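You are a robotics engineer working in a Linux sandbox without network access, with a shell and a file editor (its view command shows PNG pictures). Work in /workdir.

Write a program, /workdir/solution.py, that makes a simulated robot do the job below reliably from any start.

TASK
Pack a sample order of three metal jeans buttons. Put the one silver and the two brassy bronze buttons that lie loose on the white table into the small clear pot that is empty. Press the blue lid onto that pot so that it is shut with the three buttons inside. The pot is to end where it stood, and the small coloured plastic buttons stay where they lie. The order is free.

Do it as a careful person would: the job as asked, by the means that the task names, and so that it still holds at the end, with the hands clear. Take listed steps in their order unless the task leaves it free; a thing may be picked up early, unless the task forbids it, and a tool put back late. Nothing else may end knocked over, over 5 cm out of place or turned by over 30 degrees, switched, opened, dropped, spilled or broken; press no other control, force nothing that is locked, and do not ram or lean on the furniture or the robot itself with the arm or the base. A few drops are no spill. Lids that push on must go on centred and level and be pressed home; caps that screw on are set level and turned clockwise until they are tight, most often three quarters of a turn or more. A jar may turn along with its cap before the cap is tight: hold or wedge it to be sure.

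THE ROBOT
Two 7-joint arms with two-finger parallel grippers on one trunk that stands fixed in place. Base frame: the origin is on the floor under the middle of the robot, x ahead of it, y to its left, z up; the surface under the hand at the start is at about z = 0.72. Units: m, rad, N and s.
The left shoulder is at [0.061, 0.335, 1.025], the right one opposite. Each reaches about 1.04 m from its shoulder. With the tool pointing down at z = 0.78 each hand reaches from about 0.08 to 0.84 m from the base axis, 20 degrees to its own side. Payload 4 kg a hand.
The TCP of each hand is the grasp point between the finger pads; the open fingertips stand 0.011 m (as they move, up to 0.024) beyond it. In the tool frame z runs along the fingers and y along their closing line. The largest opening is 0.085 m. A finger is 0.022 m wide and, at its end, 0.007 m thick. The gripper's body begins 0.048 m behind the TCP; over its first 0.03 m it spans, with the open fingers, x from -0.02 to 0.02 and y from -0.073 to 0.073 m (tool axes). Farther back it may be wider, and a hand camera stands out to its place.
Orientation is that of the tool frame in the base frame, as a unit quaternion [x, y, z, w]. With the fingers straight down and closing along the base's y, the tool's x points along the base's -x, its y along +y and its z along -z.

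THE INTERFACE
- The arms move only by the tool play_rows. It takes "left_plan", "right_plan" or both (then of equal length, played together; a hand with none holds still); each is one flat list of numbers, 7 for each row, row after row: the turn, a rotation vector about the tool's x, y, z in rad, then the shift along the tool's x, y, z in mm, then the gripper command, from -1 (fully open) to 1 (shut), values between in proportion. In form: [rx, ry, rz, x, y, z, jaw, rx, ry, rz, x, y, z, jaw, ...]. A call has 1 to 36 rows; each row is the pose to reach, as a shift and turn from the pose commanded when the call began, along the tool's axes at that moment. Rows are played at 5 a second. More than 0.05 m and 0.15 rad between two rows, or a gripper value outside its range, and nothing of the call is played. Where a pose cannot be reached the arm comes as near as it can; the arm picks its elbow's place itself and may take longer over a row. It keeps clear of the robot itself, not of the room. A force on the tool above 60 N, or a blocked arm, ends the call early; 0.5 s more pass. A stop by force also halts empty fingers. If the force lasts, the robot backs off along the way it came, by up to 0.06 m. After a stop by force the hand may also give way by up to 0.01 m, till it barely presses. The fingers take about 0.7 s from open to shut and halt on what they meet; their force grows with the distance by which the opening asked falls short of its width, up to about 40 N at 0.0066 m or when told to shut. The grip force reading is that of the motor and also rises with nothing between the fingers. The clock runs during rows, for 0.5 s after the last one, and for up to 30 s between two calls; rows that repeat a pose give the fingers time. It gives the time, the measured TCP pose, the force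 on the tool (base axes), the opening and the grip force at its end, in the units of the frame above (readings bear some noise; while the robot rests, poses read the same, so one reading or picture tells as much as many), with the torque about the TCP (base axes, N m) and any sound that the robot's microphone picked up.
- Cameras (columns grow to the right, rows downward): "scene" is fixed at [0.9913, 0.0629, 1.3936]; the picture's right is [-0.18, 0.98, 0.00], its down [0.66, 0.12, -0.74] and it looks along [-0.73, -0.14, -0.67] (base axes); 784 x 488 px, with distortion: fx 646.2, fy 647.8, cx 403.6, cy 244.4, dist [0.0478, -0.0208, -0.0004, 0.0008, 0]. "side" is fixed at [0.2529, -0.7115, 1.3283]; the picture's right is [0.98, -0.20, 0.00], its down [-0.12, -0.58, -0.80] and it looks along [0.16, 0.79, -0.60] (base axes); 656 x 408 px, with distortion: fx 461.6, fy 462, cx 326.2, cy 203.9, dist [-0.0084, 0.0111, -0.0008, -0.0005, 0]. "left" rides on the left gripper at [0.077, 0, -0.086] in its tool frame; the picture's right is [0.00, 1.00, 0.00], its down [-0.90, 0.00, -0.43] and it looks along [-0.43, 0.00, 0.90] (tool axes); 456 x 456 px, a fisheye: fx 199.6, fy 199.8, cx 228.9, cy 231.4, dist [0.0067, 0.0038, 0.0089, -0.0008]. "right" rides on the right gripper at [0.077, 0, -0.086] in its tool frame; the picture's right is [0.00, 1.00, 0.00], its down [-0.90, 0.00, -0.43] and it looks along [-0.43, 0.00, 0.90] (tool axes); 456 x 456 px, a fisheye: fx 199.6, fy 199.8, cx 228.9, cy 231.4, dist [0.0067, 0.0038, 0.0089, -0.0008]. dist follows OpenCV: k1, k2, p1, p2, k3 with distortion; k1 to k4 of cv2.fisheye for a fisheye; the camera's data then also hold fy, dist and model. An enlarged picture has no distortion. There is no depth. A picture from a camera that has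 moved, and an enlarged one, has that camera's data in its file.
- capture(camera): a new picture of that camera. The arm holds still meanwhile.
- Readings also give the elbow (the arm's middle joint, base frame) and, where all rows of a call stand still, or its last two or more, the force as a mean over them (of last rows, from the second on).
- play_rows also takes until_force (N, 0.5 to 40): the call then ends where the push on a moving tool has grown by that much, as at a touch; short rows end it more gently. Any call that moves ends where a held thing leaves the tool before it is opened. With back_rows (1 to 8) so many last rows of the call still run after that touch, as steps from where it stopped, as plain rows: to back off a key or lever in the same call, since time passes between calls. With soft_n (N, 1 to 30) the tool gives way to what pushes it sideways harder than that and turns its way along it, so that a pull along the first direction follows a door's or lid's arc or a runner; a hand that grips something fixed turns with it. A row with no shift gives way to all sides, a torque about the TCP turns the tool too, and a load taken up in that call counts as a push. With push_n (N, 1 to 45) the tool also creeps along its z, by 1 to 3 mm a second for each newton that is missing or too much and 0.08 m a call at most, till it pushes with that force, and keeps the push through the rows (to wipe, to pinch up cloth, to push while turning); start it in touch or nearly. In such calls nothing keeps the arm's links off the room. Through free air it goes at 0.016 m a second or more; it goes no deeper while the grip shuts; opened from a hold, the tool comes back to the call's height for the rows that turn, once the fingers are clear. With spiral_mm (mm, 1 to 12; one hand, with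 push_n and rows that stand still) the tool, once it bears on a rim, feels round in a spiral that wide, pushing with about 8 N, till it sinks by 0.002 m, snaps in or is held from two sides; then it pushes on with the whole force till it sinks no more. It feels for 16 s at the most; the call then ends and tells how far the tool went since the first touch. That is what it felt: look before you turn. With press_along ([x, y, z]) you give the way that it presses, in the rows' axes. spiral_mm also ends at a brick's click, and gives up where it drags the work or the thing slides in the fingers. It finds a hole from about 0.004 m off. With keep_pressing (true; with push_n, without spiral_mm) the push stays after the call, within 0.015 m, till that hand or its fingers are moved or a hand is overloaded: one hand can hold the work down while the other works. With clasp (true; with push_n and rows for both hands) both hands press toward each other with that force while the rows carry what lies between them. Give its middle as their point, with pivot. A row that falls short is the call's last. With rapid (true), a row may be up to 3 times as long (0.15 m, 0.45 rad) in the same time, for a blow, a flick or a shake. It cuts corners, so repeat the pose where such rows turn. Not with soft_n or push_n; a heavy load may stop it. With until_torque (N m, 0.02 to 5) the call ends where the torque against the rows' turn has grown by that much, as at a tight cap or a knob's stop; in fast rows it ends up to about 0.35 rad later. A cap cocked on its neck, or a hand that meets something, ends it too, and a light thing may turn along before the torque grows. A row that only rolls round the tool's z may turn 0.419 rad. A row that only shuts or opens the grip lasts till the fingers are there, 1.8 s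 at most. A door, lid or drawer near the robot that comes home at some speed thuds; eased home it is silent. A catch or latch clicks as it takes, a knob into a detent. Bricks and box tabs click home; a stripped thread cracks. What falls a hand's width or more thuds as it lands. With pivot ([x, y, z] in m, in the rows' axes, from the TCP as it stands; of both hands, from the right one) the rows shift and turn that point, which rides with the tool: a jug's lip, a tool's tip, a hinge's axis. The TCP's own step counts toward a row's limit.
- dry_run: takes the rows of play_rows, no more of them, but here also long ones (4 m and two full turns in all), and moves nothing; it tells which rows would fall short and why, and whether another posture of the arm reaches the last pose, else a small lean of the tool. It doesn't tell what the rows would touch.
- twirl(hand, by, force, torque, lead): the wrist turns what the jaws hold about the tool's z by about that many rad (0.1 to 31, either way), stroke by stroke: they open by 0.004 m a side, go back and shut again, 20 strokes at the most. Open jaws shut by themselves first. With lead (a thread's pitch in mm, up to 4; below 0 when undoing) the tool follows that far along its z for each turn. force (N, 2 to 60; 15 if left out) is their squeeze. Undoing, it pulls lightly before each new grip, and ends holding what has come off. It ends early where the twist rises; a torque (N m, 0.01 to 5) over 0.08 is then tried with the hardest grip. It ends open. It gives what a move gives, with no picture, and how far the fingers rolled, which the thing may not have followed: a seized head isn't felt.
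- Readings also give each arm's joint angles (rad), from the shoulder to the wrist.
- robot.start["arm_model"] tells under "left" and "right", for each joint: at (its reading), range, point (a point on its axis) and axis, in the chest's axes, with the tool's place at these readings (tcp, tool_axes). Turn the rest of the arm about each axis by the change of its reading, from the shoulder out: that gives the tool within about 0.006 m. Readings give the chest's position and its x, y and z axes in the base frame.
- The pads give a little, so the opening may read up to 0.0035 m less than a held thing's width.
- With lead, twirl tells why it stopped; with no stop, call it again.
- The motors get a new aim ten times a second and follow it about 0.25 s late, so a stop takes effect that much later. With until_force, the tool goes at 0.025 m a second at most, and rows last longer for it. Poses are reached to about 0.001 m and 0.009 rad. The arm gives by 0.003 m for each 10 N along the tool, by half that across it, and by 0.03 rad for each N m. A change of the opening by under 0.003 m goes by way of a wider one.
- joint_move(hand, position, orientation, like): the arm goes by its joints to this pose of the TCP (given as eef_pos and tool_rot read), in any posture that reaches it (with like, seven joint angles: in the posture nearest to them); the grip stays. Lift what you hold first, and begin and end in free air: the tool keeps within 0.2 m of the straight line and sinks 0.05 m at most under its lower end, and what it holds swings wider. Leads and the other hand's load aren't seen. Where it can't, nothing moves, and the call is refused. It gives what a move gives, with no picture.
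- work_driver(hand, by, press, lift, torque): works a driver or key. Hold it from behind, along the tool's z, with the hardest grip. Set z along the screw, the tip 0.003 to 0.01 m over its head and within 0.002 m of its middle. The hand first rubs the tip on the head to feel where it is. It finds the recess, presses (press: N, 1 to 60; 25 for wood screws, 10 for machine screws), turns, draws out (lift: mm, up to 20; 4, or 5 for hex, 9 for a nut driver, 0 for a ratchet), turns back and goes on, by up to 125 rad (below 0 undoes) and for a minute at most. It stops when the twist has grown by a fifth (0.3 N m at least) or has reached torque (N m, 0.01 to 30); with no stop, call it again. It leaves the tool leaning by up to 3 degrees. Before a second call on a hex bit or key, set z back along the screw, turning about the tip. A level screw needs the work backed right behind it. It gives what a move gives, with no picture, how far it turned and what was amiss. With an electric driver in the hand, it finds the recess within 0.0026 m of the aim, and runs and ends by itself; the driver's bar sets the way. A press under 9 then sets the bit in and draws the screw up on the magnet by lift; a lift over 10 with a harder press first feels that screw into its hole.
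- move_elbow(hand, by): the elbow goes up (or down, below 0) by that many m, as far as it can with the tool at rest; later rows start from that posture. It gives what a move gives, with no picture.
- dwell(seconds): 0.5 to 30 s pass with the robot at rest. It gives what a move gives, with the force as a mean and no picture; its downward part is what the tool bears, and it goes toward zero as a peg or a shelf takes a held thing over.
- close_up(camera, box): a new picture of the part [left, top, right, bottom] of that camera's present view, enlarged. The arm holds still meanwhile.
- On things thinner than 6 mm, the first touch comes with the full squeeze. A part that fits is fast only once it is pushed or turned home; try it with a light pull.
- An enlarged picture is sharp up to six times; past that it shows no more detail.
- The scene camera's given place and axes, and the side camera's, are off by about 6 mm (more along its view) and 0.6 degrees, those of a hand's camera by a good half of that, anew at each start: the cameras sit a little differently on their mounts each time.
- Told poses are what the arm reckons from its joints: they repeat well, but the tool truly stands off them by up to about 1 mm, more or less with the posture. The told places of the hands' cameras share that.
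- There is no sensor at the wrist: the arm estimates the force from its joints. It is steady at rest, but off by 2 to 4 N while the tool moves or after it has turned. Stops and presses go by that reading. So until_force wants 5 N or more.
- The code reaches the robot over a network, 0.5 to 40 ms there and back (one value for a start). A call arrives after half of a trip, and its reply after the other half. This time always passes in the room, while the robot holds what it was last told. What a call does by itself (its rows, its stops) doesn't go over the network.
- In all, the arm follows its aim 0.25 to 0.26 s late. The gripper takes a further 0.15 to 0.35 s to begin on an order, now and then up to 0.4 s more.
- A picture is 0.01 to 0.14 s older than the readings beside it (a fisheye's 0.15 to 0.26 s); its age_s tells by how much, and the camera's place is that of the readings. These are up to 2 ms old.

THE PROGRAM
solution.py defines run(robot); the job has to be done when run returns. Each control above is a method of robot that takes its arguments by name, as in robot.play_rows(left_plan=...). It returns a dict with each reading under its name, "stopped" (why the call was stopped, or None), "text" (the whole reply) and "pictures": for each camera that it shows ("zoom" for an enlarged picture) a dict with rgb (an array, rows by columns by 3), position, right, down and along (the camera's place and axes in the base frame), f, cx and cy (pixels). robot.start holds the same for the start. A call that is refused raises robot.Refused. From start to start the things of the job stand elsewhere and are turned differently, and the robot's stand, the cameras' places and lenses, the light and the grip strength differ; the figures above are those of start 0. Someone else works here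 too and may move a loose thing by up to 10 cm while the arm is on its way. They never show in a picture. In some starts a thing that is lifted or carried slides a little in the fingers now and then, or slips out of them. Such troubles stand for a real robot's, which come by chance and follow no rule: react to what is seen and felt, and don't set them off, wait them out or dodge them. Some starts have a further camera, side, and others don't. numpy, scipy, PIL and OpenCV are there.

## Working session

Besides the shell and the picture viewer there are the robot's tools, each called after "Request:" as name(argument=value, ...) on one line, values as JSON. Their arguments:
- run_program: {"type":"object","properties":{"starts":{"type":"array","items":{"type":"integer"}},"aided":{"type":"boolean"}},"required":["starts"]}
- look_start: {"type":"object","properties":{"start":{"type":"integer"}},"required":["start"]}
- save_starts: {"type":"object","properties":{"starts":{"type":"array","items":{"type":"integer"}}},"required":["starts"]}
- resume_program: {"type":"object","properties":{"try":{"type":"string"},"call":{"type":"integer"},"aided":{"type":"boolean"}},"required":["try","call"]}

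Start 0 reads:
clock: 0.0
left_eef_pos: [0.4422, 0.1255, 1.0756]
left_tool_rot: [0.0, 1.0, 0.0, -0.001]
left_contact_force: [0.0, 0.0, 0.0]
left_ft_torque: [0.0, 0.0, 0.0]
left_opening: 0.0853
left_grip_force: 0.1
left_joint angles: [0.126, 0.34, -0.527, 1.398, 0.169, 1.449, 2.496]
left_elbow: [0.197, 0.3191, 1.4219]
right_eef_pos: [0.5444, -0.2832, 0.976]
right_tool_rot: [0.002, 1.0, 0.001, 0.0]
right_contact_force: [0.0, 0.0, 0.0]
right_ft_torque: [0.0, 0.0, 0.0]
right_opening: 0.0853
right_grip_force: 0.0
right_joint angles: [-0.471, 0.689, -1.023, 1.436, 0.59, 1.342, 2.557]
right_elbow: [0.291, -0.4569, 1.3528]
chest position: [0.0001, 0.0, 1.0247]
chest axes: [[1.0, 0.0, 0.0], [0.0, 1.0, 0.0], [0.0, 0.0, 1.0]]
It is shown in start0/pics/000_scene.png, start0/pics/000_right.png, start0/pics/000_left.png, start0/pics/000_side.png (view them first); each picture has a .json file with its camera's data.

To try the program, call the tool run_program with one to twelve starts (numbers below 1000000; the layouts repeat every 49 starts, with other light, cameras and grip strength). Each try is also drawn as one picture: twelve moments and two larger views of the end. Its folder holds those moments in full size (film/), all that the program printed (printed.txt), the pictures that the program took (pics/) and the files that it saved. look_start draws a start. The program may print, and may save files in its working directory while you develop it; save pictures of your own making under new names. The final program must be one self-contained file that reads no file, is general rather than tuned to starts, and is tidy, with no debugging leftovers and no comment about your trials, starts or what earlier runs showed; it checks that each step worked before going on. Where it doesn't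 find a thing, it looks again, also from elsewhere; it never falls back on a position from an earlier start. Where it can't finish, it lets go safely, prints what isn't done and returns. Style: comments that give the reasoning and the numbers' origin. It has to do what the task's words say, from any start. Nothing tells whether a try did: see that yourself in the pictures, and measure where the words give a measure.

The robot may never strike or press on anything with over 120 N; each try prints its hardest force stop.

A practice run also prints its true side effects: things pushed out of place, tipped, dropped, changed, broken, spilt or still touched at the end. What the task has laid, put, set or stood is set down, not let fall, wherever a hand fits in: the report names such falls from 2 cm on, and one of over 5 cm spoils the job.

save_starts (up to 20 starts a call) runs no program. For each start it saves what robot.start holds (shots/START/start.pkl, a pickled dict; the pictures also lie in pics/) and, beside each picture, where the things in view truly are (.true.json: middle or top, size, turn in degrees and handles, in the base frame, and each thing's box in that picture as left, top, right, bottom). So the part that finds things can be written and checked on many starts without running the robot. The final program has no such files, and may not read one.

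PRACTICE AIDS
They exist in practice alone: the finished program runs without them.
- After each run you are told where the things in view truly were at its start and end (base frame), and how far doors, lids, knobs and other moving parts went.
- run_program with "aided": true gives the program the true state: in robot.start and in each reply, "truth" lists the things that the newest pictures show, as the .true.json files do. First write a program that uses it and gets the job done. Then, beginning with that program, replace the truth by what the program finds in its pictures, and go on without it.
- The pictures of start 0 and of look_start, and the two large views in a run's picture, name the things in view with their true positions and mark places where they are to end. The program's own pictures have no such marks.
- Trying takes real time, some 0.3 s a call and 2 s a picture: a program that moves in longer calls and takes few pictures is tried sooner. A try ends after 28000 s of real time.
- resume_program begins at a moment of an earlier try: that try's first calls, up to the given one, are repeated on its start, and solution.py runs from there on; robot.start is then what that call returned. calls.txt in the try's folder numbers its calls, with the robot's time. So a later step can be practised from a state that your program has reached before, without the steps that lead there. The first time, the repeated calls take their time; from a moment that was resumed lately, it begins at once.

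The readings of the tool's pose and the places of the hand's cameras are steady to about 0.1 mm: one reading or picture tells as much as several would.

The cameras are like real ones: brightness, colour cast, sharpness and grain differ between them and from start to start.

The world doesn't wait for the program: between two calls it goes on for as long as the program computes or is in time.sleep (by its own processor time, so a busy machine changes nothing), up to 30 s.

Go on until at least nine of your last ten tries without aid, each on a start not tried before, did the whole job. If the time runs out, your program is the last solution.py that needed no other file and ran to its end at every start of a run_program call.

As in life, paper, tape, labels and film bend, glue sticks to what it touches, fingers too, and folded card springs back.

```bash
cd /workdir; ls -laR . | head -50; cat start0/pics/*.json; nproc; python3 -c "import cv2, scipy, numpy; print(cv2.__version__, scipy.__version__, numpy.__version__)"
```

```text
.:
total 16
drwxr-xr-x  4 agent agent 4096 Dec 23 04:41 .
drwxr-xr-x 22 root  root  4096 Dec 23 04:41 ..
drwxr-xr-x  2 agent agent 4096 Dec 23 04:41 pics
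drwxr-xr-x  3 agent agent 4096 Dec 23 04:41 start0

./pics:
total 8
drwxr-xr-x 2 agent agent 4096 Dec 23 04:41 .
drwxr-xr-x 4 agent agent 4096 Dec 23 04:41 ..

./start0:
total 12
drwxr-xr-x 3 agent agent 4096 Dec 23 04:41 .
drwxr-xr-x 4 agent agent 4096 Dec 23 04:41 ..
drwxr-xr-x 2 agent agent 4096 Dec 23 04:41 pics

./start0/pics:
total 1444
drwxr-xr-x 2 agent agent   4096 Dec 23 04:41 .
drwxr-xr-x 3 agent agent   4096 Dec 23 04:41 ..
-rw-r--r-- 1 agent agent    270 Jan  1  1970 000_left.json
-rw-r--r-- 1 agent agent 263844 Jan  1  1970 000_left.png
-rw-r--r-- 1 agent agent    273 Jan  1  1970 000_right.json
-rw-r--r-- 1 agent agent 310863 Jan  1  1970 000_right.png
-rw-r--r-- 1 agent agent    277 Jan  1  1970 000_scene.json
-rw-r--r-- 1 agent agent 442957 Jan  1  1970 000_scene.png
-rw-r--r-- 1 agent agent    278 Jan  1  1970 000_side.json
-rw-r--r-- 1 agent agent 427563 Jan  1  1970 000_side.png
{"position": [0.3657, 0.1257, 1.1616], "right": [0.0008, 1.0, 0.0005], "down": [0.9026, -0.001, 0.4306], "along": [0.4306, 0.0001, -0.9026], "f": 199.6, "cx": 228.9, "cy": 231.4, "fy": 199.8, "dist": [0.0067, 0.0038, 0.0089, -0.0008], "model": "fisheye", "age_s": 0.176}{"position": [0.4672, -0.2824, 1.0634], "right": [0.0033, 1.0, 0.0014], "down": [0.9021, -0.0036, 0.4316], "along": [0.4316, -0.0001, -0.9021], "f": 199.6, "cx": 228.9, "cy": 231.4, "fy": 199.8, "dist": [0.0067, 0.0038, 0.0089, -0.0008], "model": "fisheye", "age_s": 0.252}{"position": [0.9913, 0.0629, 1.3936], "right": [-0.1828, 0.9832, 0.0], "down": [0.6586, 0.1224, -0.7424], "along": [-0.7299, -0.1357, -0.6699], "f": 646.2, "cx": 403.6, "cy": 244.4, "fy": 647.8, "dist": [0.0478, -0.0208, -0.0004, 0.0008, 0], "model": "radial", "age_s": 0.028}{"position": [0.2529, -0.7115, 1.3283], "right": [0.9788, -0.2047, 0.0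], "down": [-0.1221, -0.584, -0.8025], "along": [0.1643, 0.7855, -0.5966], "f": 461.6, "cx": 326.2, "cy": 203.9, "fy": 462.0, "dist": [-0.0084, 0.0111, -0.0008, -0.0005, 0], "model": "radial", "age_s": 0.044}2
4.12.0 1.16.1 2.3.5
```

View /workdir/start0/pics/000_scene.png

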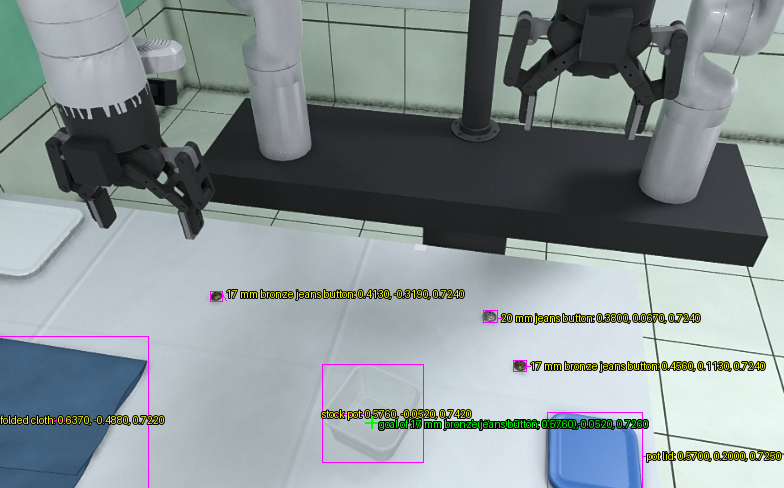

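View /workdir/start0/pics/000_right.png

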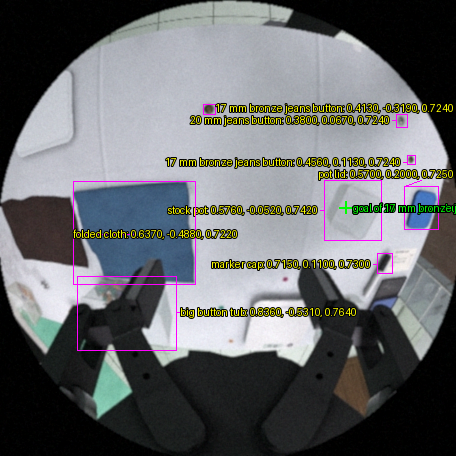

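View /workdir/start0/pics/000_left.png

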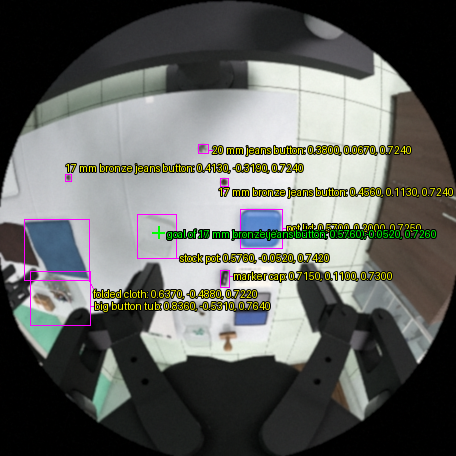

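View /workdir/start0/pics/000_side.png

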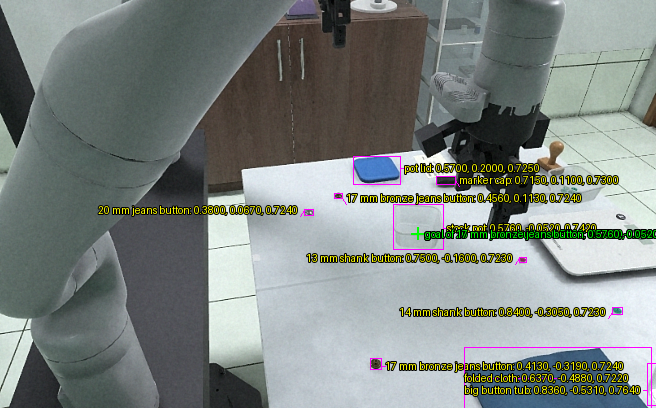

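Request:
save_starts(starts=[0,1,2,3,4,5,6,7,8,9,10,11,12,13,14,15,16,17,18,19])

```text
shots/0: start.pkl, pics/000_scene.true.json, pics/000_right.true.json, pics/000_left.true.json, pics/000_side.true.json
shots/1: start.pkl, pics/000_scene.true.json, pics/000_right.true.json, pics/000_left.true.json, pics/000_side.true.json
shots/2: start.pkl, pics/000_scene.true.json, pics/000_right.true.json, pics/000_left.true.json, pics/000_side.true.json
shots/3: start.pkl, pics/000_scene.true.json, pics/000_right.true.json, pics/000_left.true.json, pics/000_side.true.json
shots/4: start.pkl, pics/000_scene.true.json, pics/000_right.true.json, pics/000_left.true.json, pics/000_side.true.json
shots/5: start.pkl, pics/000_scene.true.json, pics/000_right.true.json, pics/000_left.true.json, pics/000_side.true.json
shots/6: start.pkl, pics/000_scene.true.json, pics/000_right.true.json, pics/000_left.true.json, pics/000_side.true.json
shots/7: start.pkl, pics/000_scene.true.json, pics/000_right.true.json, pics/000_left.true.json, pics/000_side.true.json
shots/8: start.pkl, pics/000_scene.true.json, pics/000_right.true.json, pics/000_left.true.json, pics/000_side.true.json
shots/9: start.pkl, pics/000_scene.true.json, pics/000_right.true.json, pics/000_left.true.json, pics/000_side.true.json
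shots/10: start.pkl, pics/000_scene.true.json, pics/000_right.true.json, pics/000_left.true.json, pics/000_side.true.json
shots/11: start.pkl, pics/000_scene.true.json, pics/000_right.true.json, pics/000_left.true.json, pics/000_side.true.json
shots/12: start.pkl, pics/000_scene.true.json, pics/000_right.true.json, pics/000_left.true.json, pics/000_side.true.json
shots/13: start.pkl, pics/000_scene.true.json, pics/000_right.true.json, pics/000_left.true.json, pics/000_side.true.json
shots/14: start.pkl, pics/000_scene.true.json, pics/000_right.true.json, pics/000_left.true.json, pics/000_side.true.json
shots/15: start.pkl, pics/000_scene.true.json, pics/000_right.true.json, pics/000_left.true.json, pics/000_side.true.json
shots/16: start.pkl, pics/000_scene.true.json, pics/000_right.true.json, pics/000_left.true.json, pics/000_side.true.json
shots/17: start.pkl, pics/000_scene.true.json, pics/000_right.true.json, pics/000_left.true.json, pics/000_side.true.json
shots/18: start.pkl, pics/000_scene.true.json, pics/000_right.true.json, pics/000_left.true.json, pics/000_side.true.json
shots/19: start.pkl, pics/000_scene.true.json, pics/000_right.true.json, pics/000_left.true.json, pics/000_side.true.json
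```

```bash
cd /workdir; ls -R shots/0; cat shots/0/pics/000_right.true.json; echo; python3 -c "
import pickle
d=pickle.load(open('shots/0/start.pkl','rb'))
for k,v in d.items():
    if k=='pictures':
        for c,p in v.items(): print(c,{a:(b if a!='rgb' else b.shape) for a,b in p.items()})
    else: print(k,repr(v))
"
```

```text
shots/0:
pics
start.pkl

shots/0/pics:
000_left.json
000_left.png
000_left.true.json
000_right.json
000_right.png
000_right.true.json
000_scene.json
000_scene.png
000_scene.true.json
000_side.json
000_side.png
000_side.true.json
{"time_s": 0.0, "things": [{"name": "20 mm jeans button", "centre": [0.38, 0.067, 0.724], "size": [0.02, 0.019, 0.009], "yaw": 15.0, "tilt": 0, "foot_top_z": [0.72, 0.729], "box": [396, 114, 407, 127]}, {"name": "stock pot", "centre": [0.576, -0.052, 0.742], "size": [0.094, 0.094, 0.045], "yaw": -18.0, "tilt": 0, "foot_top_z": [0.72, 0.765], "box": [324, 180, 381, 240]}, {"name": "17 mm bronze jeans button", "centre": [0.456, 0.113, 0.724], "size": [0.017, 0.016, 0.008], "yaw": 33.0, "tilt": 0, "foot_top_z": [0.72, 0.728], "box": [407, 155, 415, 164]}, {"name": "17 mm bronze jeans button", "centre": [0.413, -0.319, 0.724], "size": [0.017, 0.016, 0.008], "yaw": 109.0, "tilt": 0, "foot_top_z": [0.72, 0.728], "box": [203, 104, 215, 114]}, {"name": "folded cloth", "centre": [0.637, -0.488, 0.722], "corners": [[0.537, -0.36, 0.723], [0.538, -0.619, 0.726], [0.762, -0.606, 0.721], [0.762, -0.363, 0.721]], "top_z": 0.727, "own_corners": [[0.762, -0.606, 0.721], [0.762, -0.363, 0.721], [0.696, -0.362, 0.722], [0.686, -0.614, 0.721]], "lies_open": 0.61, "box": [73, 181, 195, 284]}, {"name": "13 mm shank button", "centre": [0.75, -0.16, 0.723], "size": [0.013, 0.012, 0.006], "yaw": 140.0, "tilt": 0, "foot_top_z": [0.72, 0.726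]}, {"name": "pot lid", "centre": [0.57, 0.2, 0.725], "size": [0.1, 0.1, 0.01], "yaw": 90.0, "tilt": 0, "foot_top_z": [0.72, 0.729], "box": [404, 186, 438, 229]}, {"name": "14 mm shank button", "centre": [0.84, -0.305, 0.723], "size": [0.014, 0.013, 0.006], "yaw": 172.0, "tilt": 0, "foot_top_z": [0.72, 0.726]}, {"name": "marker cap", "centre": [0.715, 0.11, 0.73], "size": [0.021, 0.018, 0.046], "yaw": 80.0, "tilt": 90, "foot_top_z": [0.717, 0.743], "box": [377, 253, 392, 273]}, {"name": "big button tub", "centre": [0.836, -0.531, 0.764], "size": [0.213, 0.15, 0.088], "yaw": 88.0, "tilt": 0, "foot_top_z": [0.72, 0.808], "box": [77, 276, 176, 350]}]}
stopped None
text 'clock: 0.0\nleft_eef_pos: [0.4422, 0.1255, 1.0756]\nleft_tool_rot: [0.0, 1.0, 0.0, -0.001]\nleft_contact_force: [0.0, 0.0, 0.0]\nleft_ft_torque: [0.0, 0.0, 0.0]\nleft_opening: 0.0853\nleft_grip_force: 0.1\nleft_joint angles: [0.126, 0.34, -0.527, 1.398, 0.169, 1.449, 2.496]\nleft_elbow: [0.197, 0.3191, 1.4219]\nright_eef_pos: [0.5444, -0.2832, 0.976]\nright_tool_rot: [0.002, 1.0, 0.001, 0.0]\nright_contact_force: [0.0, 0.0, 0.0]\nright_ft_torque: [0.0, 0.0, 0.0]\nright_opening: 0.0853\nright_grip_force: 0.0\nright_joint angles: [-0.471, 0.689, -1.023, 1.436, 0.59, 1.342, 2.557]\nright_elbow: [0.291, -0.4569, 1.3528]\nchest position: [0.0001, 0.0, 1.0247]\nchest axes: [[1.0, 0.0, 0.0], [0.0, 1.0, 0.0], [0.0, 0.0, 1.0]]'
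clock 0.0
left_eef_pos [0.4422, 0.1255, 1.0756]
left_tool_rot [0.0, 1.0, 0.0, -0.001]
left_contact_force [0.0, 0.0, 0.0]
left_ft_torque [0.0, 0.0, 0.0]
left_opening 0.0853
left_grip_force 0.1
left_joint angles [0.126, 0.34, -0.527, 1.398, 0.169, 1.449, 2.496]
left_elbow [0.197, 0.3191, 1.4219]
right_eef_pos [0.5444, -0.2832, 0.976]
right_tool_rot [0.002, 1.0, 0.001, 0.0]
right_contact_force [0.0, 0.0, 0.0]
right_ft_torque [0.0, 0.0, 0.0]
right_opening 0.0853
right_grip_force 0.0
right_joint angles [-0.471, 0.689, -1.023, 1.436, 0.59, 1.342, 2.557]
right_elbow [0.291, -0.4569, 1.3528]
chest position [0.0001, 0.0, 1.0247]
chest axes [[1.0, 0.0, 0.0], [0.0, 1.0, 0.0], [0.0, 0.0, 1.0]]
scene {'position': array([0.9913, 0.0629, 1.3936]), 'right': array([-0.1828,  0.9832,  0.    ]), 'down': array([ 0.6586,  0.1224, -0.7424]), 'along': array([-0.7299, -0.1357, -0.6699]), 'f': 646.2, 'cx': 403.6, 'cy': 244.4, 'fy': 647.8, 'dist': array([ 0.0478, -0.0208, -0.0004,  0.0008,  0.    ]), 'model': 'radial', 'age_s': 0.028, 'rgb': (488, 784, 3)}
right {'position': array([ 0.4672, -0.2824,  1.0634]), 'right': array([0.0033, 1.    , 0.0014]), 'down': array([ 0.9021, -0.0036,  0.4316]), 'along': array([ 4.316e-01, -1.000e-04, -9.021e-01]), 'f': 199.6, 'cx': 228.9, 'cy': 231.4, 'fy': 199.8, 'dist': array([ 0.0067,  0.0038,  0.0089, -0.0008]), 'model': 'fisheye', 'age_s': 0.252, 'rgb': (456, 456, 3)}
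left {'position': array([0.3657, 0.1257, 1.1616]), 'right': array([8.e-04, 1.e+00, 5.e-04]), 'down': array([ 0.9026, -0.001 ,  0.4306]), 'along': array([ 4.306e-01,  1.000e-04, -9.026e-01]), 'f': 199.6, 'cx': 228.9, 'cy': 231.4, 'fy': 199.8, 'dist': array([ 0.0067,  0.0038,  0.0089, -0.0008]), 'model': 'fisheye', 'age_s': 0.176, 'rgb': (456, 456, 3)}
side {'position': array([ 0.2529, -0.7115,  1.3283]), 'right': array([ 0.9788, -0.2047,  0.    ]), 'down': array([-0.1221, -0.584 , -0.8025]), 'along': array([ 0.1643,  0.7855, -0.5966]), 'f': 461.6, 'cx': 326.2, 'cy': 203.9, 'fy': 462.0, 'dist': array([-0.0084,  0.0111, -0.0008, -0.0005,  0.    ]), 'model': 'radial', 'age_s': 0.044, 'rgb': (408, 656, 3)}
arm_model {'left': {'at': [0.12497, 0.34121, -0.52674, 1.39749, 0.17, 1.44932, 2.49495], 'range': [[-3.05433, 3.05433], [-2.19911, 2.19911], [-3.05433, 3.05433], [0.03491, 2.53073], [-3.05433, 3.05433], [-2.04204, 2.04204], [-3.05433, 3.05433]], 'point': [[0.06, 0.33, -0.1284], [0.0607, 0.3353, 0.0], [0.1313, 0.3329, 0.1983], [0.1975, 0.319, 0.3976], [0.3588, 0.1892, 0.3732], [0.4425, 0.1256, 0.3602], [0.4422, 0.1255, 0.1928]], 'axis': [[0.0, 0.0, -1.0], [0.1247, 0.9922, 0.0], [0.3319, -0.0417, 0.9424], [0.5779, 0.7986, -0.1682], [0.7917, -0.5986, -0.1223], [0.6031, 0.7977, -0.0003], [-0.0011, 0.0005, -1.0]], 'slides': [False, False, False, False, False, False, False], 'tcp': [0.4421, 0.1256, 0.0507], 'tool_axes': [[-1.0, 0.0008, 0.0011], [0.0008, 1.0, 0.0005], [-0.0011, 0.0005, -1.0]]}, 'right': {'at': [-0.47054, 0.68941, -1.02329, 1.43693, 0.59027, 1.34286, 2.55708], 'range': [[-3.05433, 3.05433], [-2.19911, 2.19911], [-3.05433, 3.05433], [0.03491, 2.53073], [-3.05433, 3.05433], [-2.04204, 2.04204], [-3.05433, 3.05433]], 'point': [[0.06, -0.33, -0.1284], [0.0576, -0.3348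, 0.0], [0.174, -0.4011, 0.1623], [0.291, -0.4569, 0.3281], [0.4584, -0.3405, 0.2846], [0.5446, -0.2837, 0.2608], [0.5445, -0.2833, 0.0933]], 'axis': [[0.0, 0.0, 1.0], [0.4533, 0.8914, 0.0], [-0.567, 0.2883, -0.7716], [-0.3512, 0.7627, 0.5431], [-0.8141, -0.5353, 0.2252], [-0.5492, 0.8357, 0.001], [-0.0001, -0.0013, 1.0]], 'slides': [False, False, False, False, False, False, False], 'tcp': [0.5445, -0.2831, -0.0487], 'tool_axes': [[-1.0, 0.0032, -0.0001], [0.0032, 1.0, 0.0013], [0.0001, 0.0013, -1.0]]}}
```

Request:
save_starts(starts=[20,21,22,23,24,25,26,27,28,29])

```text
shots/20: start.pkl, pics/000_scene.true.json, pics/000_right.true.json, pics/000_left.true.json, pics/000_side.true.json
shots/21: start.pkl, pics/000_scene.true.json, pics/000_right.true.json, pics/000_left.true.json, pics/000_side.true.json
shots/22: start.pkl, pics/000_scene.true.json, pics/000_right.true.json, pics/000_left.true.json, pics/000_side.true.json
shots/23: start.pkl, pics/000_scene.true.json, pics/000_right.true.json, pics/000_left.true.json, pics/000_side.true.json
shots/24: start.pkl, pics/000_scene.true.json, pics/000_right.true.json, pics/000_left.true.json, pics/000_side.true.json
shots/25: start.pkl, pics/000_scene.true.json, pics/000_right.true.json, pics/000_left.true.json, pics/000_side.true.json
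shots/26: start.pkl, pics/000_scene.true.json, pics/000_right.true.json, pics/000_left.true.json, pics/000_side.true.json
shots/27: start.pkl, pics/000_scene.true.json, pics/000_right.true.json, pics/000_left.true.json, pics/000_side.true.json
shots/28: start.pkl, pics/000_scene.true.json, pics/000_right.true.json, pics/000_left.true.json, pics/000_side.true.json
shots/29: start.pkl, pics/000_scene.true.json, pics/000_right.true.json, pics/000_left.true.json, pics/000_side.true.json
```

```bash
cd /workdir; cat > summ.py <<'E'
import json,glob,pickle,sys
from PIL import Image
import numpy as np
def truth(s):
    T={}
    for f in glob.glob(f'shots/{s}/pics/*.true.json'):
        for t in json.load(open(f))['things']:
            T[(t['name'],tuple(t.get('centre',t.get('top',[0]))))]=t
    return list(T.values())
if __name__=='__main__':
  for s in range(30):
    d=pickle.load(open(f'shots/{s}/start.pkl','rb'))
    print('==',s,d['left_eef_pos'],d['right_eef_pos'],d['left_tool_rot'],d['chest position'],list(d['pictures']), d['pictures']['scene']['position'], d['pictures']['scene']['rgb'].shape,d['pictures']['left']['rgb'].shape,d['pictures']['left']['f'],d['pictures']['left']['model'])
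    for t in sorted(truth(s),key=lambda t:t['name']):
        print('   ',t['name'],t.get('centre'),t.get('size'),t.get('yaw'),t.get('tilt'),t.get('foot_top_z'))
E
python3 summ.py | head -230
```

```text
== 0 [0.4422, 0.1255, 1.0756] [0.5444, -0.2832, 0.976] [0.0, 1.0, 0.0, -0.001] [0.0001, 0.0, 1.0247] ['scene', 'right', 'left', 'side'] [0.9913 0.0629 1.3936] (488, 784, 3) (456, 456, 3) 199.6 fisheye
    13 mm shank button [0.75, -0.16, 0.723] [0.013, 0.012, 0.006] 140.0 0 [0.72, 0.726]
    14 mm shank button [0.84, -0.305, 0.723] [0.014, 0.013, 0.006] 172.0 0 [0.72, 0.726]
    17 mm bronze jeans button [0.456, 0.113, 0.724] [0.017, 0.016, 0.008] 33.0 0 [0.72, 0.728]
    17 mm bronze jeans button [0.413, -0.319, 0.724] [0.017, 0.016, 0.008] 109.0 0 [0.72, 0.728]
    20 mm jeans button [0.38, 0.067, 0.724] [0.02, 0.019, 0.009] 15.0 0 [0.72, 0.729]
    big button tub [0.836, -0.531, 0.764] [0.213, 0.15, 0.088] 88.0 0 [0.72, 0.808]
    folded cloth [0.637, -0.488, 0.722] None None None None
    marker cap [0.715, 0.11, 0.73] [0.021, 0.018, 0.046] 80.0 90 [0.717, 0.743]
    pot lid [0.57, 0.2, 0.725] [0.1, 0.1, 0.01] 90.0 0 [0.72, 0.729]
    stock pot [0.576, -0.052, 0.742] [0.094, 0.094, 0.045] -18.0 0 [0.72, 0.765]
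== 1 [0.5231, 0.1472, 1.0121] [0.4496, -0.3065, 1.0495] [0.0, 1.0, -0.001, 0.0] [0.0001, 0.0001, 1.0248] ['scene', 'right', 'left', 'side'] [ 0.8271 -0.4612  1.3683] (488, 784, 3) (456, 456, 3) 199.6 fisheye
    13 mm shank button [0.7, -0.21, 0.723] [0.013, 0.012, 0.006] 140.0 0 [0.72, 0.726]
    17 mm bronze jeans button [0.441, 0.014, 0.724] [0.017, 0.016, 0.008] -55.0 0 [0.72, 0.728]
    17 mm bronze jeans button [0.404, -0.247, 0.724] [0.017, 0.016, 0.008] -90.0 0 [0.72, 0.728]
    20 mm bronze jeans button [0.787, -0.014, 0.727] [0.02, 0.019, 0.009] -98.0 0 [0.723, 0.732]
    20 mm bronze jeans button [0.787, -0.036, 0.727] [0.02, 0.019, 0.009] -150.0 0 [0.723, 0.732]
    20 mm bronze jeans button [0.805, -0.025, 0.727] [0.02, 0.019, 0.009] 104.0 0 [0.723, 0.732]
    20 mm bronze jeans button [0.823, -0.014, 0.727] [0.02, 0.019, 0.009] 12.0 0 [0.723, 0.732]
    20 mm jeans button [0.338, -0.119, 0.724] [0.02, 0.019, 0.009] -58.0 0 [0.72, 0.729]
    folded cloth [0.588, -0.538, 0.722] None None None None
    ink pad [0.8, 0.145, 0.728] [0.11, 0.144, 0.016] 90.0 0 [0.72, 0.736]
    marker cap [0.665, 0.06, 0.73] [0.021, 0.018, 0.046] 80.0 90 [0.717, 0.743]
    marker pen [0.714, 0.053, 0.729] [0.018, 0.018, 0.124] 80.0 90 [0.717, 0.741]
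    packing slip [0.67, 0.145, 0.72] None None None None
    pot lid [0.52, 0.15, 0.725] [0.1, 0.1, 0.01] 90.0 0 [0.72, 0.729]
    sorting pot [0.805, -0.025, 0.742] [0.094, 0.094, 0.045] 84.0 0 [0.72, 0.765]
    stock pot [0.546, -0.133, 0.742] [0.094, 0.094, 0.045] -50.0 0 [0.72, 0.765]
== 2 [0.4243, 0.1776, 1.0703] [0.4611, -0.2879, 1.0422] [-0.001, 1.0, 0.0, 0.0] [-0.0002, 0.0001, 1.0247] ['scene', 'right', 'left', 'side'] [0.8103 0.1047 1.4618] (488, 784, 3) (456, 456, 3) 199.6 fisheye
    13 mm shank button [0.7, -0.21, 0.723] [0.013, 0.012, 0.006] 140.0 0 [0.72, 0.726]
    17 mm bronze jeans button [0.211, -0.161, 0.724] [0.017, 0.016, 0.008] 43.0 0 [0.72, 0.728]
    17 mm bronze jeans button [0.299, 0.024, 0.724] [0.017, 0.016, 0.008] -151.0 0 [0.72, 0.728]
    20 mm jeans button [0.429, -0.225, 0.724] [0.02, 0.019, 0.009] -130.0 0 [0.72, 0.729]
    folded cloth [0.588, -0.538, 0.722] None None None None
    marker cap [0.665, 0.06, 0.73] [0.021, 0.018, 0.046] 80.0 90 [0.717, 0.743]
    packing slip [0.67, 0.145, 0.72] None None None None
    pot lid [0.52, 0.15, 0.725] [0.1, 0.1, 0.01] 90.0 0 [0.72, 0.729]
    stock pot [0.487, -0.011, 0.742] [0.094, 0.094, 0.045] -14.0 0 [0.72, 0.765]
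== 3 [0.4407, 0.1304, 1.0673] [0.4995, -0.2153, 0.9835] [0.0, 1.0, 0.0, 0.0] [0.0, 0.0, 1.0247] ['scene', 'right', 'left', 'side'] [0.9845 0.12   1.3345] (488, 784, 3) (456, 456, 3) 199.6 fisheye
    17 mm bronze jeans button [0.361, 0.057, 0.724] [0.017, 0.016, 0.008] -140.0 0 [0.72, 0.728]
    17 mm bronze jeans button [0.298, 0.041, 0.724] [0.017, 0.016, 0.008] 100.0 0 [0.72, 0.728]
    20 mm bronze jeans button [0.787, -0.036, 0.727] [0.02, 0.019, 0.009] -150.0 0 [0.723, 0.732]
    20 mm bronze jeans button [0.787, -0.014, 0.727] [0.02, 0.019, 0.009] -98.0 0 [0.723, 0.732]
    20 mm jeans button [0.301, -0.422, 0.724] [0.02, 0.019, 0.009] -141.0 0 [0.72, 0.729]
    digital scale [0.865, -0.2, 0.729] [0.17, 0.22, 0.018] 86.0 0 [0.72, 0.738]
    folded cloth [0.588, -0.538, 0.722] None None None None
    marker cap [0.665, 0.06, 0.73] [0.021, 0.018, 0.046] 80.0 90 [0.717, 0.743]
    marker pen [0.714, 0.053, 0.729] [0.018, 0.018, 0.124] 80.0 90 [0.717, 0.741]
    packing slip [0.67, 0.145, 0.72] None None None None
    pot lid [0.52, 0.15, 0.725] [0.1, 0.1, 0.01] 90.0 0 [0.72, 0.729]
    sorting pot [0.805, -0.025, 0.742] [0.094, 0.094, 0.045] 84.0 0 [0.72, 0.765]
    stock pot [0.54, -0.019, 0.742] [0.094, 0.094, 0.045] 5.0 0 [0.72, 0.765]
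== 4 [0.5255, 0.1376, 0.986] [0.4809, -0.253, 1.0664] [-0.001, 1.0, 0.0, 0.0] [-0.0, 0.0001, 1.0248] ['scene', 'right', 'left', 'side'] [0.9782 0.247  1.4021] (488, 784, 3) (456, 456, 3) 199.6 fisheye
    13 mm shank button [0.7, -0.16, 0.723] [0.013, 0.012, 0.006] 140.0 0 [0.72, 0.726]
    17 mm bronze jeans button [0.448, -0.245, 0.724] [0.017, 0.016, 0.008] 25.0 0 [0.72, 0.728]
    17 mm bronze jeans button [0.391, -0.014, 0.724] [0.017, 0.016, 0.008] 105.0 0 [0.72, 0.728]
    20 mm bronze jeans button [0.787, 0.036, 0.727] [0.02, 0.019, 0.009] -98.0 0 [0.723, 0.732]
    20 mm bronze jeans button [0.787, 0.014, 0.727] [0.02, 0.019, 0.009] -150.0 0 [0.723, 0.732]
    20 mm bronze jeans button [0.805, 0.025, 0.727] [0.02, 0.019, 0.009] 104.0 0 [0.723, 0.732]
    20 mm bronze jeans button [0.823, 0.036, 0.727] [0.02, 0.019, 0.009] 12.0 0 [0.723, 0.732]
    20 mm jeans button [0.364, -0.279, 0.724] [0.02, 0.019, 0.009] -54.0 0 [0.72, 0.729]
    folded cloth [0.588, -0.488, 0.722] None None None None
    ink pad [0.8, 0.195, 0.728] [0.11, 0.144, 0.016] 90.0 0 [0.72, 0.736]
    marker cap [0.665, 0.11, 0.73] [0.021, 0.018, 0.046] 80.0 90 [0.717, 0.743]
    marker pen [0.714, 0.103, 0.729] [0.018, 0.018, 0.124] 80.0 90 [0.717, 0.741]
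    packing slip [0.67, 0.195, 0.72] None None None None
    pot lid [0.52, 0.2, 0.725] [0.1, 0.1, 0.01] 90.0 0 [0.72, 0.729]
    sorting pot [0.805, 0.025, 0.742] [0.094, 0.094, 0.045] 84.0 0 [0.72, 0.765]
    stock pot [0.623, -0.033, 0.742] [0.094, 0.094, 0.045] -150.0 0 [0.72, 0.765]
== 5 [0.5163, 0.1696, 1.0031] [0.5263, -0.283, 1.0202] [0.0, 1.0, 0.0, 0.0] [0.0001, -0.0002, 1.0249] ['scene', 'right', 'left', 'side'] [0.9205 0.134  1.489 ] (488, 784, 3) (456, 456, 3) 199.6 fisheye
    13 mm shank button [0.7, -0.21, 0.723] [0.013, 0.012, 0.006] 140.0 0 [0.72, 0.726]
    14 mm shank button [0.79, -0.355, 0.723] [0.014, 0.013, 0.006] 172.0 0 [0.72, 0.726]
    17 mm bronze jeans button [0.337, -0.195, 0.724] [0.017, 0.016, 0.008] 155.0 0 [0.72, 0.728]
    17 mm bronze jeans button [0.385, 0.043, 0.724] [0.017, 0.016, 0.008] 128.0 0 [0.72, 0.728]
    20 mm bronze jeans button [0.787, -0.014, 0.727] [0.02, 0.019, 0.009] -98.0 0 [0.723, 0.732]
    20 mm bronze jeans button [0.787, -0.036, 0.727] [0.02, 0.019, 0.009] -150.0 0 [0.723, 0.732]
    20 mm bronze jeans button [0.805, -0.025, 0.727] [0.02, 0.019, 0.009] 104.0 0 [0.723, 0.732]
    20 mm jeans button [0.446, -0.117, 0.724] [0.02, 0.019, 0.009] -73.0 0 [0.72, 0.729]
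    folded cloth [0.587, -0.538, 0.722] None None None None
    ink pad [0.8, 0.145, 0.728] [0.11, 0.144, 0.016] 90.0 0 [0.72, 0.736]
    marker cap [0.665, 0.06, 0.73] [0.021, 0.018, 0.046] 80.0 90 [0.717, 0.743]
    marker pen [0.714, 0.053, 0.729] [0.018, 0.018, 0.124] 80.0 90 [0.717, 0.741]
    packing slip [0.67, 0.145, 0.72] None None None None
    pot lid [0.52, 0.15, 0.725] [0.1, 0.1, 0.01] 90.0 0 [0.72, 0.729]
    sorting pot [0.805, -0.025, 0.742] [0.094, 0.094, 0.045] 84.0 0 [0.72, 0.765]
    stock pot [0.647, -0.119, 0.742] [0.094, 0.094, 0.045] -78.0 0 [0.72, 0.765]
== 6 [0.4507, 0.0937, 1.0862] [0.486, -0.3963, 1.0541] [0.0, 1.0, -0.001, 0.001] [0.0, -0.0001, 1.0248] ['scene', 'right', 'left', 'side'] [ 0.917  -0.0157  1.4479] (488, 784, 3) (456, 456, 3) 199.6 fisheye
    13 mm shank button [0.7, -0.26, 0.723] [0.013, 0.012, 0.006] 140.0 0 [0.72, 0.726]
    14 mm shank button [0.79, -0.405, 0.723] [0.014, 0.013, 0.006] 172.0 0 [0.72, 0.726]
    17 mm bronze jeans button [0.321, -0.144, 0.724] [0.017, 0.016, 0.008] -153.0 0 [0.72, 0.728]
    17 mm bronze jeans button [0.311, -0.355, 0.724] [0.017, 0.016, 0.008] 155.0 0 [0.72, 0.728]
    20 mm jeans button [0.408, -0.013, 0.724] [0.02, 0.019, 0.009] -50.0 0 [0.72, 0.729]
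    folded cloth [0.587, -0.588, 0.722] None None None None
    marker cap [0.665, 0.01, 0.73] [0.021, 0.018, 0.046] 80.0 90 [0.717, 0.743]
    packing slip [0.67, 0.095, 0.72] None None None None
    pot lid [0.52, 0.1, 0.725] [0.1, 0.1, 0.01] 90.0 0 [0.72, 0.729]
    stock pot [0.563, -0.105, 0.742] [0.094, 0.094, 0.045] -62.0 0 [0.72, 0.765]
== 7 [0.5122, 0.181, 1.0311] [0.4869, -0.2409, 1.0613] [-0.001, 1.0, 0.0, 0.0] [0.0, -0.0001, 1.0248] ['scene', 'right', 'left', 'side'] [1.0006 0.1195 1.2922] (488, 784, 3) (456, 456, 3) 199.6 fisheye
    13 mm shank button [0.7, -0.21, 0.723] [0.013, 0.012, 0.006] 140.0 0 [0.72, 0.726]
    17 mm bronze jeans button [0.366, 0.088, 0.724] [0.017, 0.016, 0.008] -125.0 0 [0.72, 0.728]
    17 mm bronze jeans button [0.263, 0.027, 0.724] [0.017, 0.016, 0.008] 90.0 0 [0.72, 0.728]
    20 mm jeans button [0.224, -0.107, 0.724] [0.02, 0.019, 0.009] -138.0 0 [0.72, 0.729]
    ink pad [0.8, 0.145, 0.728] [0.11, 0.144, 0.016] 90.0 0 [0.72, 0.736]
    marker cap [0.665, 0.06, 0.73] [0.021, 0.018, 0.046] 80.0 90 [0.717, 0.743]
    marker pen [0.714, 0.053, 0.729] [0.018, 0.018, 0.124] 80.0 90 [0.717, 0.741]
    packing slip [0.67, 0.145, 0.72] None None None None
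    pot lid [0.52, 0.15, 0.725] [0.1, 0.1, 0.01] 90.0 0 [0.72, 0.729]
    stock pot [0.564, -0.047, 0.742] [0.094, 0.094, 0.045] 29.0 0 [0.72, 0.765]
== 8 [0.4217, 0.1837, 1.0805] [0.4207, -0.1862, 1.0717] [-0.001, 1.0, 0.0, 0.0] [0.0, -0.0001, 1.0248] ['scene', 'right', 'left', 'side'] [0.8382 0.0596 1.4886] (488, 784, 3) (456, 456, 3) 199.6 fisheye
    17 mm bronze jeans button [0.305, 0.105, 0.724] [0.017, 0.016, 0.008] 40.0 0 [0.72, 0.728]
    17 mm bronze jeans button [0.339, -0.101, 0.724] [0.017, 0.016, 0.008] -74.0 0 [0.72, 0.728]
    20 mm jeans button [0.448, -0.203, 0.724] [0.02, 0.019, 0.009] -139.0 0 [0.72, 0.729]
    marker cap [0.665, 0.16, 0.73] [0.021, 0.018, 0.046] 80.0 90 [0.717, 0.743]
    packing slip [0.67, 0.245, 0.72] None None None None
    pot lid [0.52, 0.25, 0.725] [0.1, 0.1, 0.01] 90.0 0 [0.72, 0.729]
    stock pot [0.534, 0.052, 0.742] [0.094, 0.094, 0.045] -34.0 0 [0.72, 0.765]
== 9 [0.5341, 0.0998, 1.0196] [0.5443, -0.4109, 0.9813] [-0.001, 1.0, 0.0, -0.001] [0.0, -0.0, 1.0249] ['scene', 'right', 'left', 'side'] [ 0.9464 -0.3791  1.4478] (488, 784, 3) (456, 456, 3) 199.6 fisheye
    13 mm shank button [0.75, -0.16, 0.723] [0.013, 0.012, 0.006] 140.0 0 [0.72, 0.726]
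    14 mm shank button [0.84, -0.304, 0.723] [0.014, 0.013, 0.006] 172.0 0 [0.72, 0.726]
    17 mm bronze jeans button [0.261, -0.06, 0.724] [0.017, 0.016, 0.008] 60.0 0 [0.72, 0.728]
    17 mm bronze jeans button [0.377, -0.135, 0.724] [0.017, 0.016, 0.008] -75.0 0 [0.72, 0.728]
    17 mm jeans button [0.833, -0.513, 0.728] [0.017, 0.016, 0.008] -23.0 133 [0.717, 0.739]
    17 mm jeans button [0.858, -0.56, 0.741] [0.017, 0.016, 0.008] 8.0 41 [0.73, 0.752]
    20 mm bronze jeans button [0.837, 0.036, 0.727] [0.02, 0.019, 0.009] -98.0 0 [0.723, 0.732]
    20 mm jeans button [0.338, -0.09, 0.724] [0.02, 0.019, 0.009] -88.0 0 [0.72, 0.729]
    big button tub [0.836, -0.53, 0.764] [0.213, 0.15, 0.088] 89.0 0 [0.72, 0.808]
    big tub lid [0.355, -0.7, 0.725] [0.219, 0.156, 0.01] 90.0 0 [0.72, 0.729]
    folded cloth [0.638, -0.488, 0.722] None None None None
    marker cap [0.715, 0.11, 0.73] [0.021, 0.018, 0.046] 80.0 90 [0.717, 0.743]
    marker pen [0.764, 0.103, 0.729] [0.018, 0.018, 0.124] 80.0 90 [0.717, 0.741]
    packing slip [0.72, 0.195, 0.72] None None None None
    pot lid [0.57, 0.2, 0.725] [0.1, 0.1, 0.01] 90.0 0 [0.72, 0.729]
    stock pot [0.59, -0.249, 0.742] [0.094, 0.094, 0.045] 146.0 0 [0.72, 0.765]
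== 10 [0.4986, 0.216, 1.0078] [0.5003, -0.2128, 0.9935] [-0.002, 1.0, -0.001, -0.001] [-0.0, 0.0002, 1.0249] ['scene', 'right', 'left', 'side'] [ 1.0656 -0.416   1.678 ] (488, 784, 3) (456, 456, 3) 199.6 fisheye
    13 mm shank button [0.7, -0.11, 0.723] [0.013, 0.012, 0.006] 140.0 0 [0.72, 0.726]
    14 mm shank button [0.79, -0.254, 0.723] [0.014, 0.013, 0.006] 172.0 0 [0.72, 0.726]
    14 mm shank button [0.736, -0.456, 0.727] [0.014, 0.013, 0.006] -129.0 153 [0.72, 0.734]
    17 mm bronze jeans button [0.388, 0.015, 0.724] [0.017, 0.016, 0.008] 58.0 0 [0.72, 0.728]
    17 mm bronze jeans button [0.306, -0.233, 0.724] [0.017, 0.016, 0.008] 153.0 0 [0.72, 0.728]
    20 mm bronze jeans button [0.787, 0.086, 0.727] [0.02, 0.019, 0.009] -98.0 0 [0.723, 0.732]
    20 mm bronze jeans button [0.787, 0.064, 0.727] [0.02, 0.019, 0.009] -150.0 0 [0.723, 0.732]
    20 mm jeans button [0.325, 0.067, 0.724] [0.02, 0.019, 0.009] -75.0 0 [0.72, 0.729]
    folded cloth [0.588, -0.438, 0.722] None None None None
    ink pad [0.8, 0.245, 0.728] [0.11, 0.144, 0.016] 90.0 0 [0.72, 0.736]
    marker cap [0.665, 0.16, 0.73] [0.021, 0.018, 0.046] 80.0 90 [0.717, 0.743]
    marker pen [0.714, 0.153, 0.729] [0.018, 0.018, 0.124] 80.0 90 [0.717, 0.741]
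    packing slip [0.67, 0.245, 0.72] None None None None
    pot lid [0.52, 0.25, 0.725] [0.1, 0.1, 0.01] 90.0 0 [0.72, 0.729]
    sorting pot [0.805, 0.075, 0.742] [0.094, 0.094, 0.045] 84.0 0 [0.72, 0.765]
    stock pot [0.517, -0.022, 0.742] [0.094, 0.094, 0.045] -36.0 0 [0.72, 0.765]
== 11 [0.4823, 0.2498, 0.9886] [0.5076, -0.1937, 1.0502] [0.0, 1.0, 0.002, -0.001] [-0.0, -0.0001, 1.0248] ['scene', 'right', 'left', 'side'] [ 0.8011 -0.3711  1.5881] (488, 784, 3) (456, 456, 3) 199.6 fisheye
    13 mm shank button [0.8, -0.11, 0.723] [0.013, 0.012, 0.006] 140.0 0 [0.72, 0.726]
    17 mm bronze jeans button [0.384, 0.016, 0.724] [0.017, 0.016, 0.008] -9.0 0 [0.72, 0.728]
    17 mm bronze jeans button [0.533, -0.21, 0.724] [0.017, 0.016, 0.008] 168.0 0 [0.72, 0.728]
    20 mm jeans button [0.331, -0.219, 0.724] [0.02, 0.019, 0.009] 26.0 0 [0.72, 0.729]
    folded cloth [0.687, -0.438, 0.722] None None None None
    marker cap [0.765, 0.16, 0.73] [0.021, 0.018, 0.046] 80.0 90 [0.717, 0.743]
    marker pen [0.814, 0.153, 0.729] [0.018, 0.018, 0.124] 80.0 90 [0.717, 0.741]
    packing slip [0.77, 0.245, 0.72] None None None None
    pot lid [0.62, 0.25, 0.725] [0.1, 0.1, 0.01] 90.0 0 [0.72, 0.729]
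    stock pot [0.722, 0.054, 0.742] [0.094, 0.094, 0.045] -158.0 0 [0.72, 0.765]
== 12 [0.5433, 0.0001, 1.0637] [0.4591, -0.3465, 1.0658] [0.0, 1.0, 0.0, 0.0] [0.0001, -0.0001, 1.0247] ['scene', 'right', 'left', 'side'] [ 0.9079 -0.2041  1.5355] (488, 784, 3) (456, 456, 3) 199.6 fisheye
    13 mm shank button [0.7, -0.21, 0.723] [0.013, 0.012, 0.006] 140.0 0 [0.72, 0.726]
    17 mm bronze jeans button [0.386, -0.241, 0.724] [0.017, 0.016, 0.008] -44.0 0 [0.72, 0.728]
    17 mm bronze jeans button [0.356, -0.019, 0.724] [0.017, 0.016, 0.008] -103.0 0 [0.72, 0.728]
    20 mm bronze jeans button [0.787, -0.014, 0.727] [0.02, 0.019, 0.009] -98.0 0 [0.723, 0.732]
    20 mm bronze jeans button [0.787, -0.036, 0.727] [0.02, 0.019, 0.009] -150.0 0 [0.723, 0.732]
    20 mm bronze jeans button [0.805, -0.025, 0.727] [0.02, 0.019, 0.009] 104.0 0 [0.723, 0.732]
    20 mm bronze jeans button [0.823, -0.014, 0.727] [0.02, 0.019, 0.009] 12.0 0 [0.723, 0.732]
    20 mm jeans button [0.448, -0.407, 0.724] [0.02, 0.019, 0.009] -12.0 0 [0.72, 0.729]
    folded cloth [0.587, -0.538, 0.722] None None None None
    marker cap [0.665, 0.06, 0.73] [0.021, 0.018, 0.046] 80.0 90 [0.717, 0.743]
    marker pen [0.714, 0.053, 0.729] [0.018, 0.018, 0.124] 80.0 90 [0.717, 0.741]
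    packing slip [0.67, 0.145, 0.72] None None None None
    pot lid [0.52, 0.15, 0.725] [0.1, 0.1, 0.01] 90.0 0 [0.72, 0.729]
    sorting pot [0.805, -0.025, 0.742] [0.094, 0.094, 0.045] 84.0 0 [0.72, 0.765]
    stock pot [0.567, -0.19, 0.742] [0.094, 0.094, 0.045] -142.0 0 [0.72, 0.765]
== 13 [0.5376, 0.0773, 0.9988] [0.4578, -0.4084, 1.0687] [0.0, 1.0, 0.001, 0.0] [0.0002, 0.0002, 1.0249] ['scene', 'right', 'left', 'side'] [ 0.1747 -0.7026  1.4664] (488, 784, 3) (456, 456, 3) 199.6 fisheye
    17 mm bronze jeans button [0.29, 0.018, 0.724] [0.017, 0.016, 0.008] 113.0 0 [0.72, 0.728]
    17 mm bronze jeans button [0.382, 0.007, 0.724] [0.017, 0.016, 0.008] 48.0 0 [0.72, 0.728]
    20 mm bronze jeans button [0.787, -0.064, 0.727] [0.02, 0.019, 0.009] -98.0 0 [0.723, 0.732]
    20 mm jeans button [0.262, -0.347, 0.724] [0.02, 0.019, 0.009] -61.0 0 [0.72, 0.729]
    folded cloth [0.588, -0.588, 0.722] None None None None
    ink pad [0.8, 0.095, 0.728] [0.11, 0.144, 0.016] 90.0 0 [0.72, 0.736]
    marker cap [0.665, 0.01, 0.73] [0.021, 0.018, 0.046] 80.0 90 [0.717, 0.743]
    marker pen [0.714, 0.003, 0.729] [0.018, 0.018, 0.124] 80.0 90 [0.717, 0.741]
    packing slip [0.67, 0.095, 0.72] None None None None
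    pot lid [0.52, 0.1, 0.725] [0.1, 0.1, 0.01] 90.0 0 [0.72, 0.729]
    sorting pot [0.805, -0.075, 0.742] [0.094, 0.094, 0.045] 84.0 0 [0.72, 0.765]
    stock pot [0.506, -0.19, 0.742] [0.094, 0.094, 0.045] -83.0 0 [0.72, 0.765]
== 14 [0.5202, 0.1561, 1.0356] [0.4562, -0.2959, 1.0707] [0.0, 1.0, 0.0, 0.0] [-0.0, -0.0001, 1.0248] ['scene', 'right', 'left', 'side'] [ 0.8937 -0.1064  1.5881] (488, 784, 3) (456, 456, 3) 199.6 fisheye
    17 mm bronze jeans button [0.427, 0.144, 0.724] [0.017, 0.016, 0.008] 32.0 0 [0.72, 0.728]
    17 mm bronze jeans button [0.42, -0.068, 0.724] [0.017, 0.016, 0.008] 38.0 0 [0.72, 0.728]
    20 mm jeans button [0.327, -0.199, 0.724] [0.02, 0.019, 0.009] 167.0 0 [0.72, 0.729]
    marker cap [0.715, 0.06, 0.73] [0.021, 0.018, 0.046] 80.0 90 [0.717, 0.743]
    marker pen [0.764, 0.053, 0.729] [0.018, 0.018, 0.124] 80.0 90 [0.717, 0.741]
    packing slip [0.72, 0.145, 0.72] None None None None
    pot lid [0.57, 0.15, 0.725] [0.1, 0.1, 0.01] 90.0 0 [0.72, 0.729]
    stock pot [0.691, -0.135, 0.742] [0.094, 0.094, 0.045] -167.0 0 [0.72, 0.765]
== 15 [0.537, 0.0843, 1.0111] [0.5489, -0.434, 1.0016] [0.0, 1.0, 0.0, 0.0] [0.0001, 0.0001, 1.0248] ['scene', 'right', 'left', 'side'] [ 0.905  -0.0661  1.5669] (488, 784, 3) (456, 456, 3) 199.6 fisheye
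    13 mm shank button [0.7, -0.26, 0.723] [0.013, 0.012, 0.006] 140.0 0 [0.72, 0.726]
    14 mm shank button [0.79, -0.404, 0.723] [0.014, 0.013, 0.006] 172.0 0 [0.72, 0.726]
    14 mm shank button [0.736, -0.606, 0.727] [0.014, 0.013, 0.006] -129.0 153 [0.72, 0.734]
    14 mm shank button [0.725, -0.637, 0.73] [0.014, 0.013, 0.006] -75.0 85 [0.721, 0.739]
    14 mm shank button [0.738, -0.623, 0.726] [0.014, 0.013, 0.006] 162.0 0 [0.723, 0.729]
    17 mm bronze jeans button [0.336, -0.029, 0.724] [0.017, 0.016, 0.008] 76.0 0 [0.72, 0.728]
    17 mm bronze jeans button [0.317, -0.229, 0.724] [0.017, 0.016, 0.008] -111.0 0 [0.72, 0.728]
    17 mm jeans button [0.73, -0.619, 0.73] [0.017, 0.016, 0.008] 29.0 26 [0.721, 0.739]
    20 mm copper jeans button [0.743, -0.637, 0.733] [0.02, 0.019, 0.009] -21.0 109 [0.72, 0.747]
    20 mm jeans button [0.437, -0.497, 0.724] [0.02, 0.019, 0.009] -142.0 0 [0.72, 0.729]
    folded cloth [0.588, -0.588, 0.722] None None None None
    marker cap [0.665, 0.01, 0.73] [0.021, 0.018, 0.046] 80.0 90 [0.717, 0.743]
    marker pen [0.714, 0.003, 0.729] [0.018, 0.018, 0.124] 80.0 90 [0.717, 0.741]
    packing slip [0.67, 0.095, 0.72] None None None None
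    pot lid [0.52, 0.1, 0.725] [0.1, 0.1, 0.01] 90.0 0 [0.72, 0.729]
    stock pot [0.637, -0.125, 0.742] [0.094, 0.094, 0.045] -77.0 0 [0.72, 0.765]
== 16 [0.4519, 0.0859, 1.0347] [0.4516, -0.3017, 1.0374] [0.0, 1.0, 0.0, 0.0] [0.0, 0.0, 1.0248] ['scene', 'right', 'left', 'side'] [ 0.7397 -0.3663  1.4621] (488, 784, 3) (456, 456, 3) 199.6 fisheye
    17 mm bronze jeans button [0.236, -0.067, 0.724] [0.017, 0.016, 0.008] -37.0 0 [0.72, 0.728]
    17 mm bronze jeans button [0.278, -0.017, 0.724] [0.017, 0.016, 0.008] 78.0 0 [0.72, 0.728]
    20 mm jeans button [0.325, -0.271, 0.724] [0.02, 0.019, 0.009] -103.0 0 [0.72, 0.729]
    folded cloth [0.588, -0.538, 0.722] None None None None
    marker cap [0.665, 0.06, 0.73] [0.021, 0.018, 0.046] 80.0 90 [0.717, 0.743]
    marker pen [0.714, 0.053, 0.729] [0.018, 0.018, 0.124] 80.0 90 [0.717, 0.741]
    packing slip [0.67, 0.145, 0.72] None None None None
    pot lid [0.52, 0.15, 0.725] [0.1, 0.1, 0.01] 90.0 0 [0.72, 0.729]
    stock pot [0.5, -0.111, 0.742] [0.094, 0.094, 0.045] -43.0 0 [0.72, 0.765]
== 17 [0.5082, 0.1923, 1.0195] [0.5101, -0.1876, 1.0428] [0.0, 1.0, 0.0, 0.0] [-0.0001, 0.0002, 1.0249] ['scene', 'right', 'left', 'side'] [0.791  0.2217 1.4855] (488, 784, 3) (456, 456, 3) 199.6 fisheye
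    13 mm shank button [0.7, -0.21, 0.723] [0.013, 0.012, 0.006] 140.0 0 [0.72, 0.726]
    17 mm bronze jeans button [0.366, -0.024, 0.724] [0.017, 0.016, 0.008] 54.0 0 [0.72, 0.728]
    17 mm bronze jeans button [0.361, 0.019, 0.724] [0.017, 0.016, 0.008] 5.0 0 [0.72, 0.728]Traceback (most recent call last):
  File "/workdir/summ.py", line 15, in <module>
    print('   ',t['name'],t.get('centre'),t.get('size'),t.get('yaw'),t.get('tilt'),t.get('foot_top_z'))
    ~~~~~^^^^^^^^^^^^^^^^^^^^^^^^^^^^^^^^^^^^^^^^^^^^^^^^^^^^^^^^^^^^^^^^^^^^^^^^^^^^^^^^^^^^^^^^^^^^^^
BrokenPipeError: [Errno 32] Broken pipe
```

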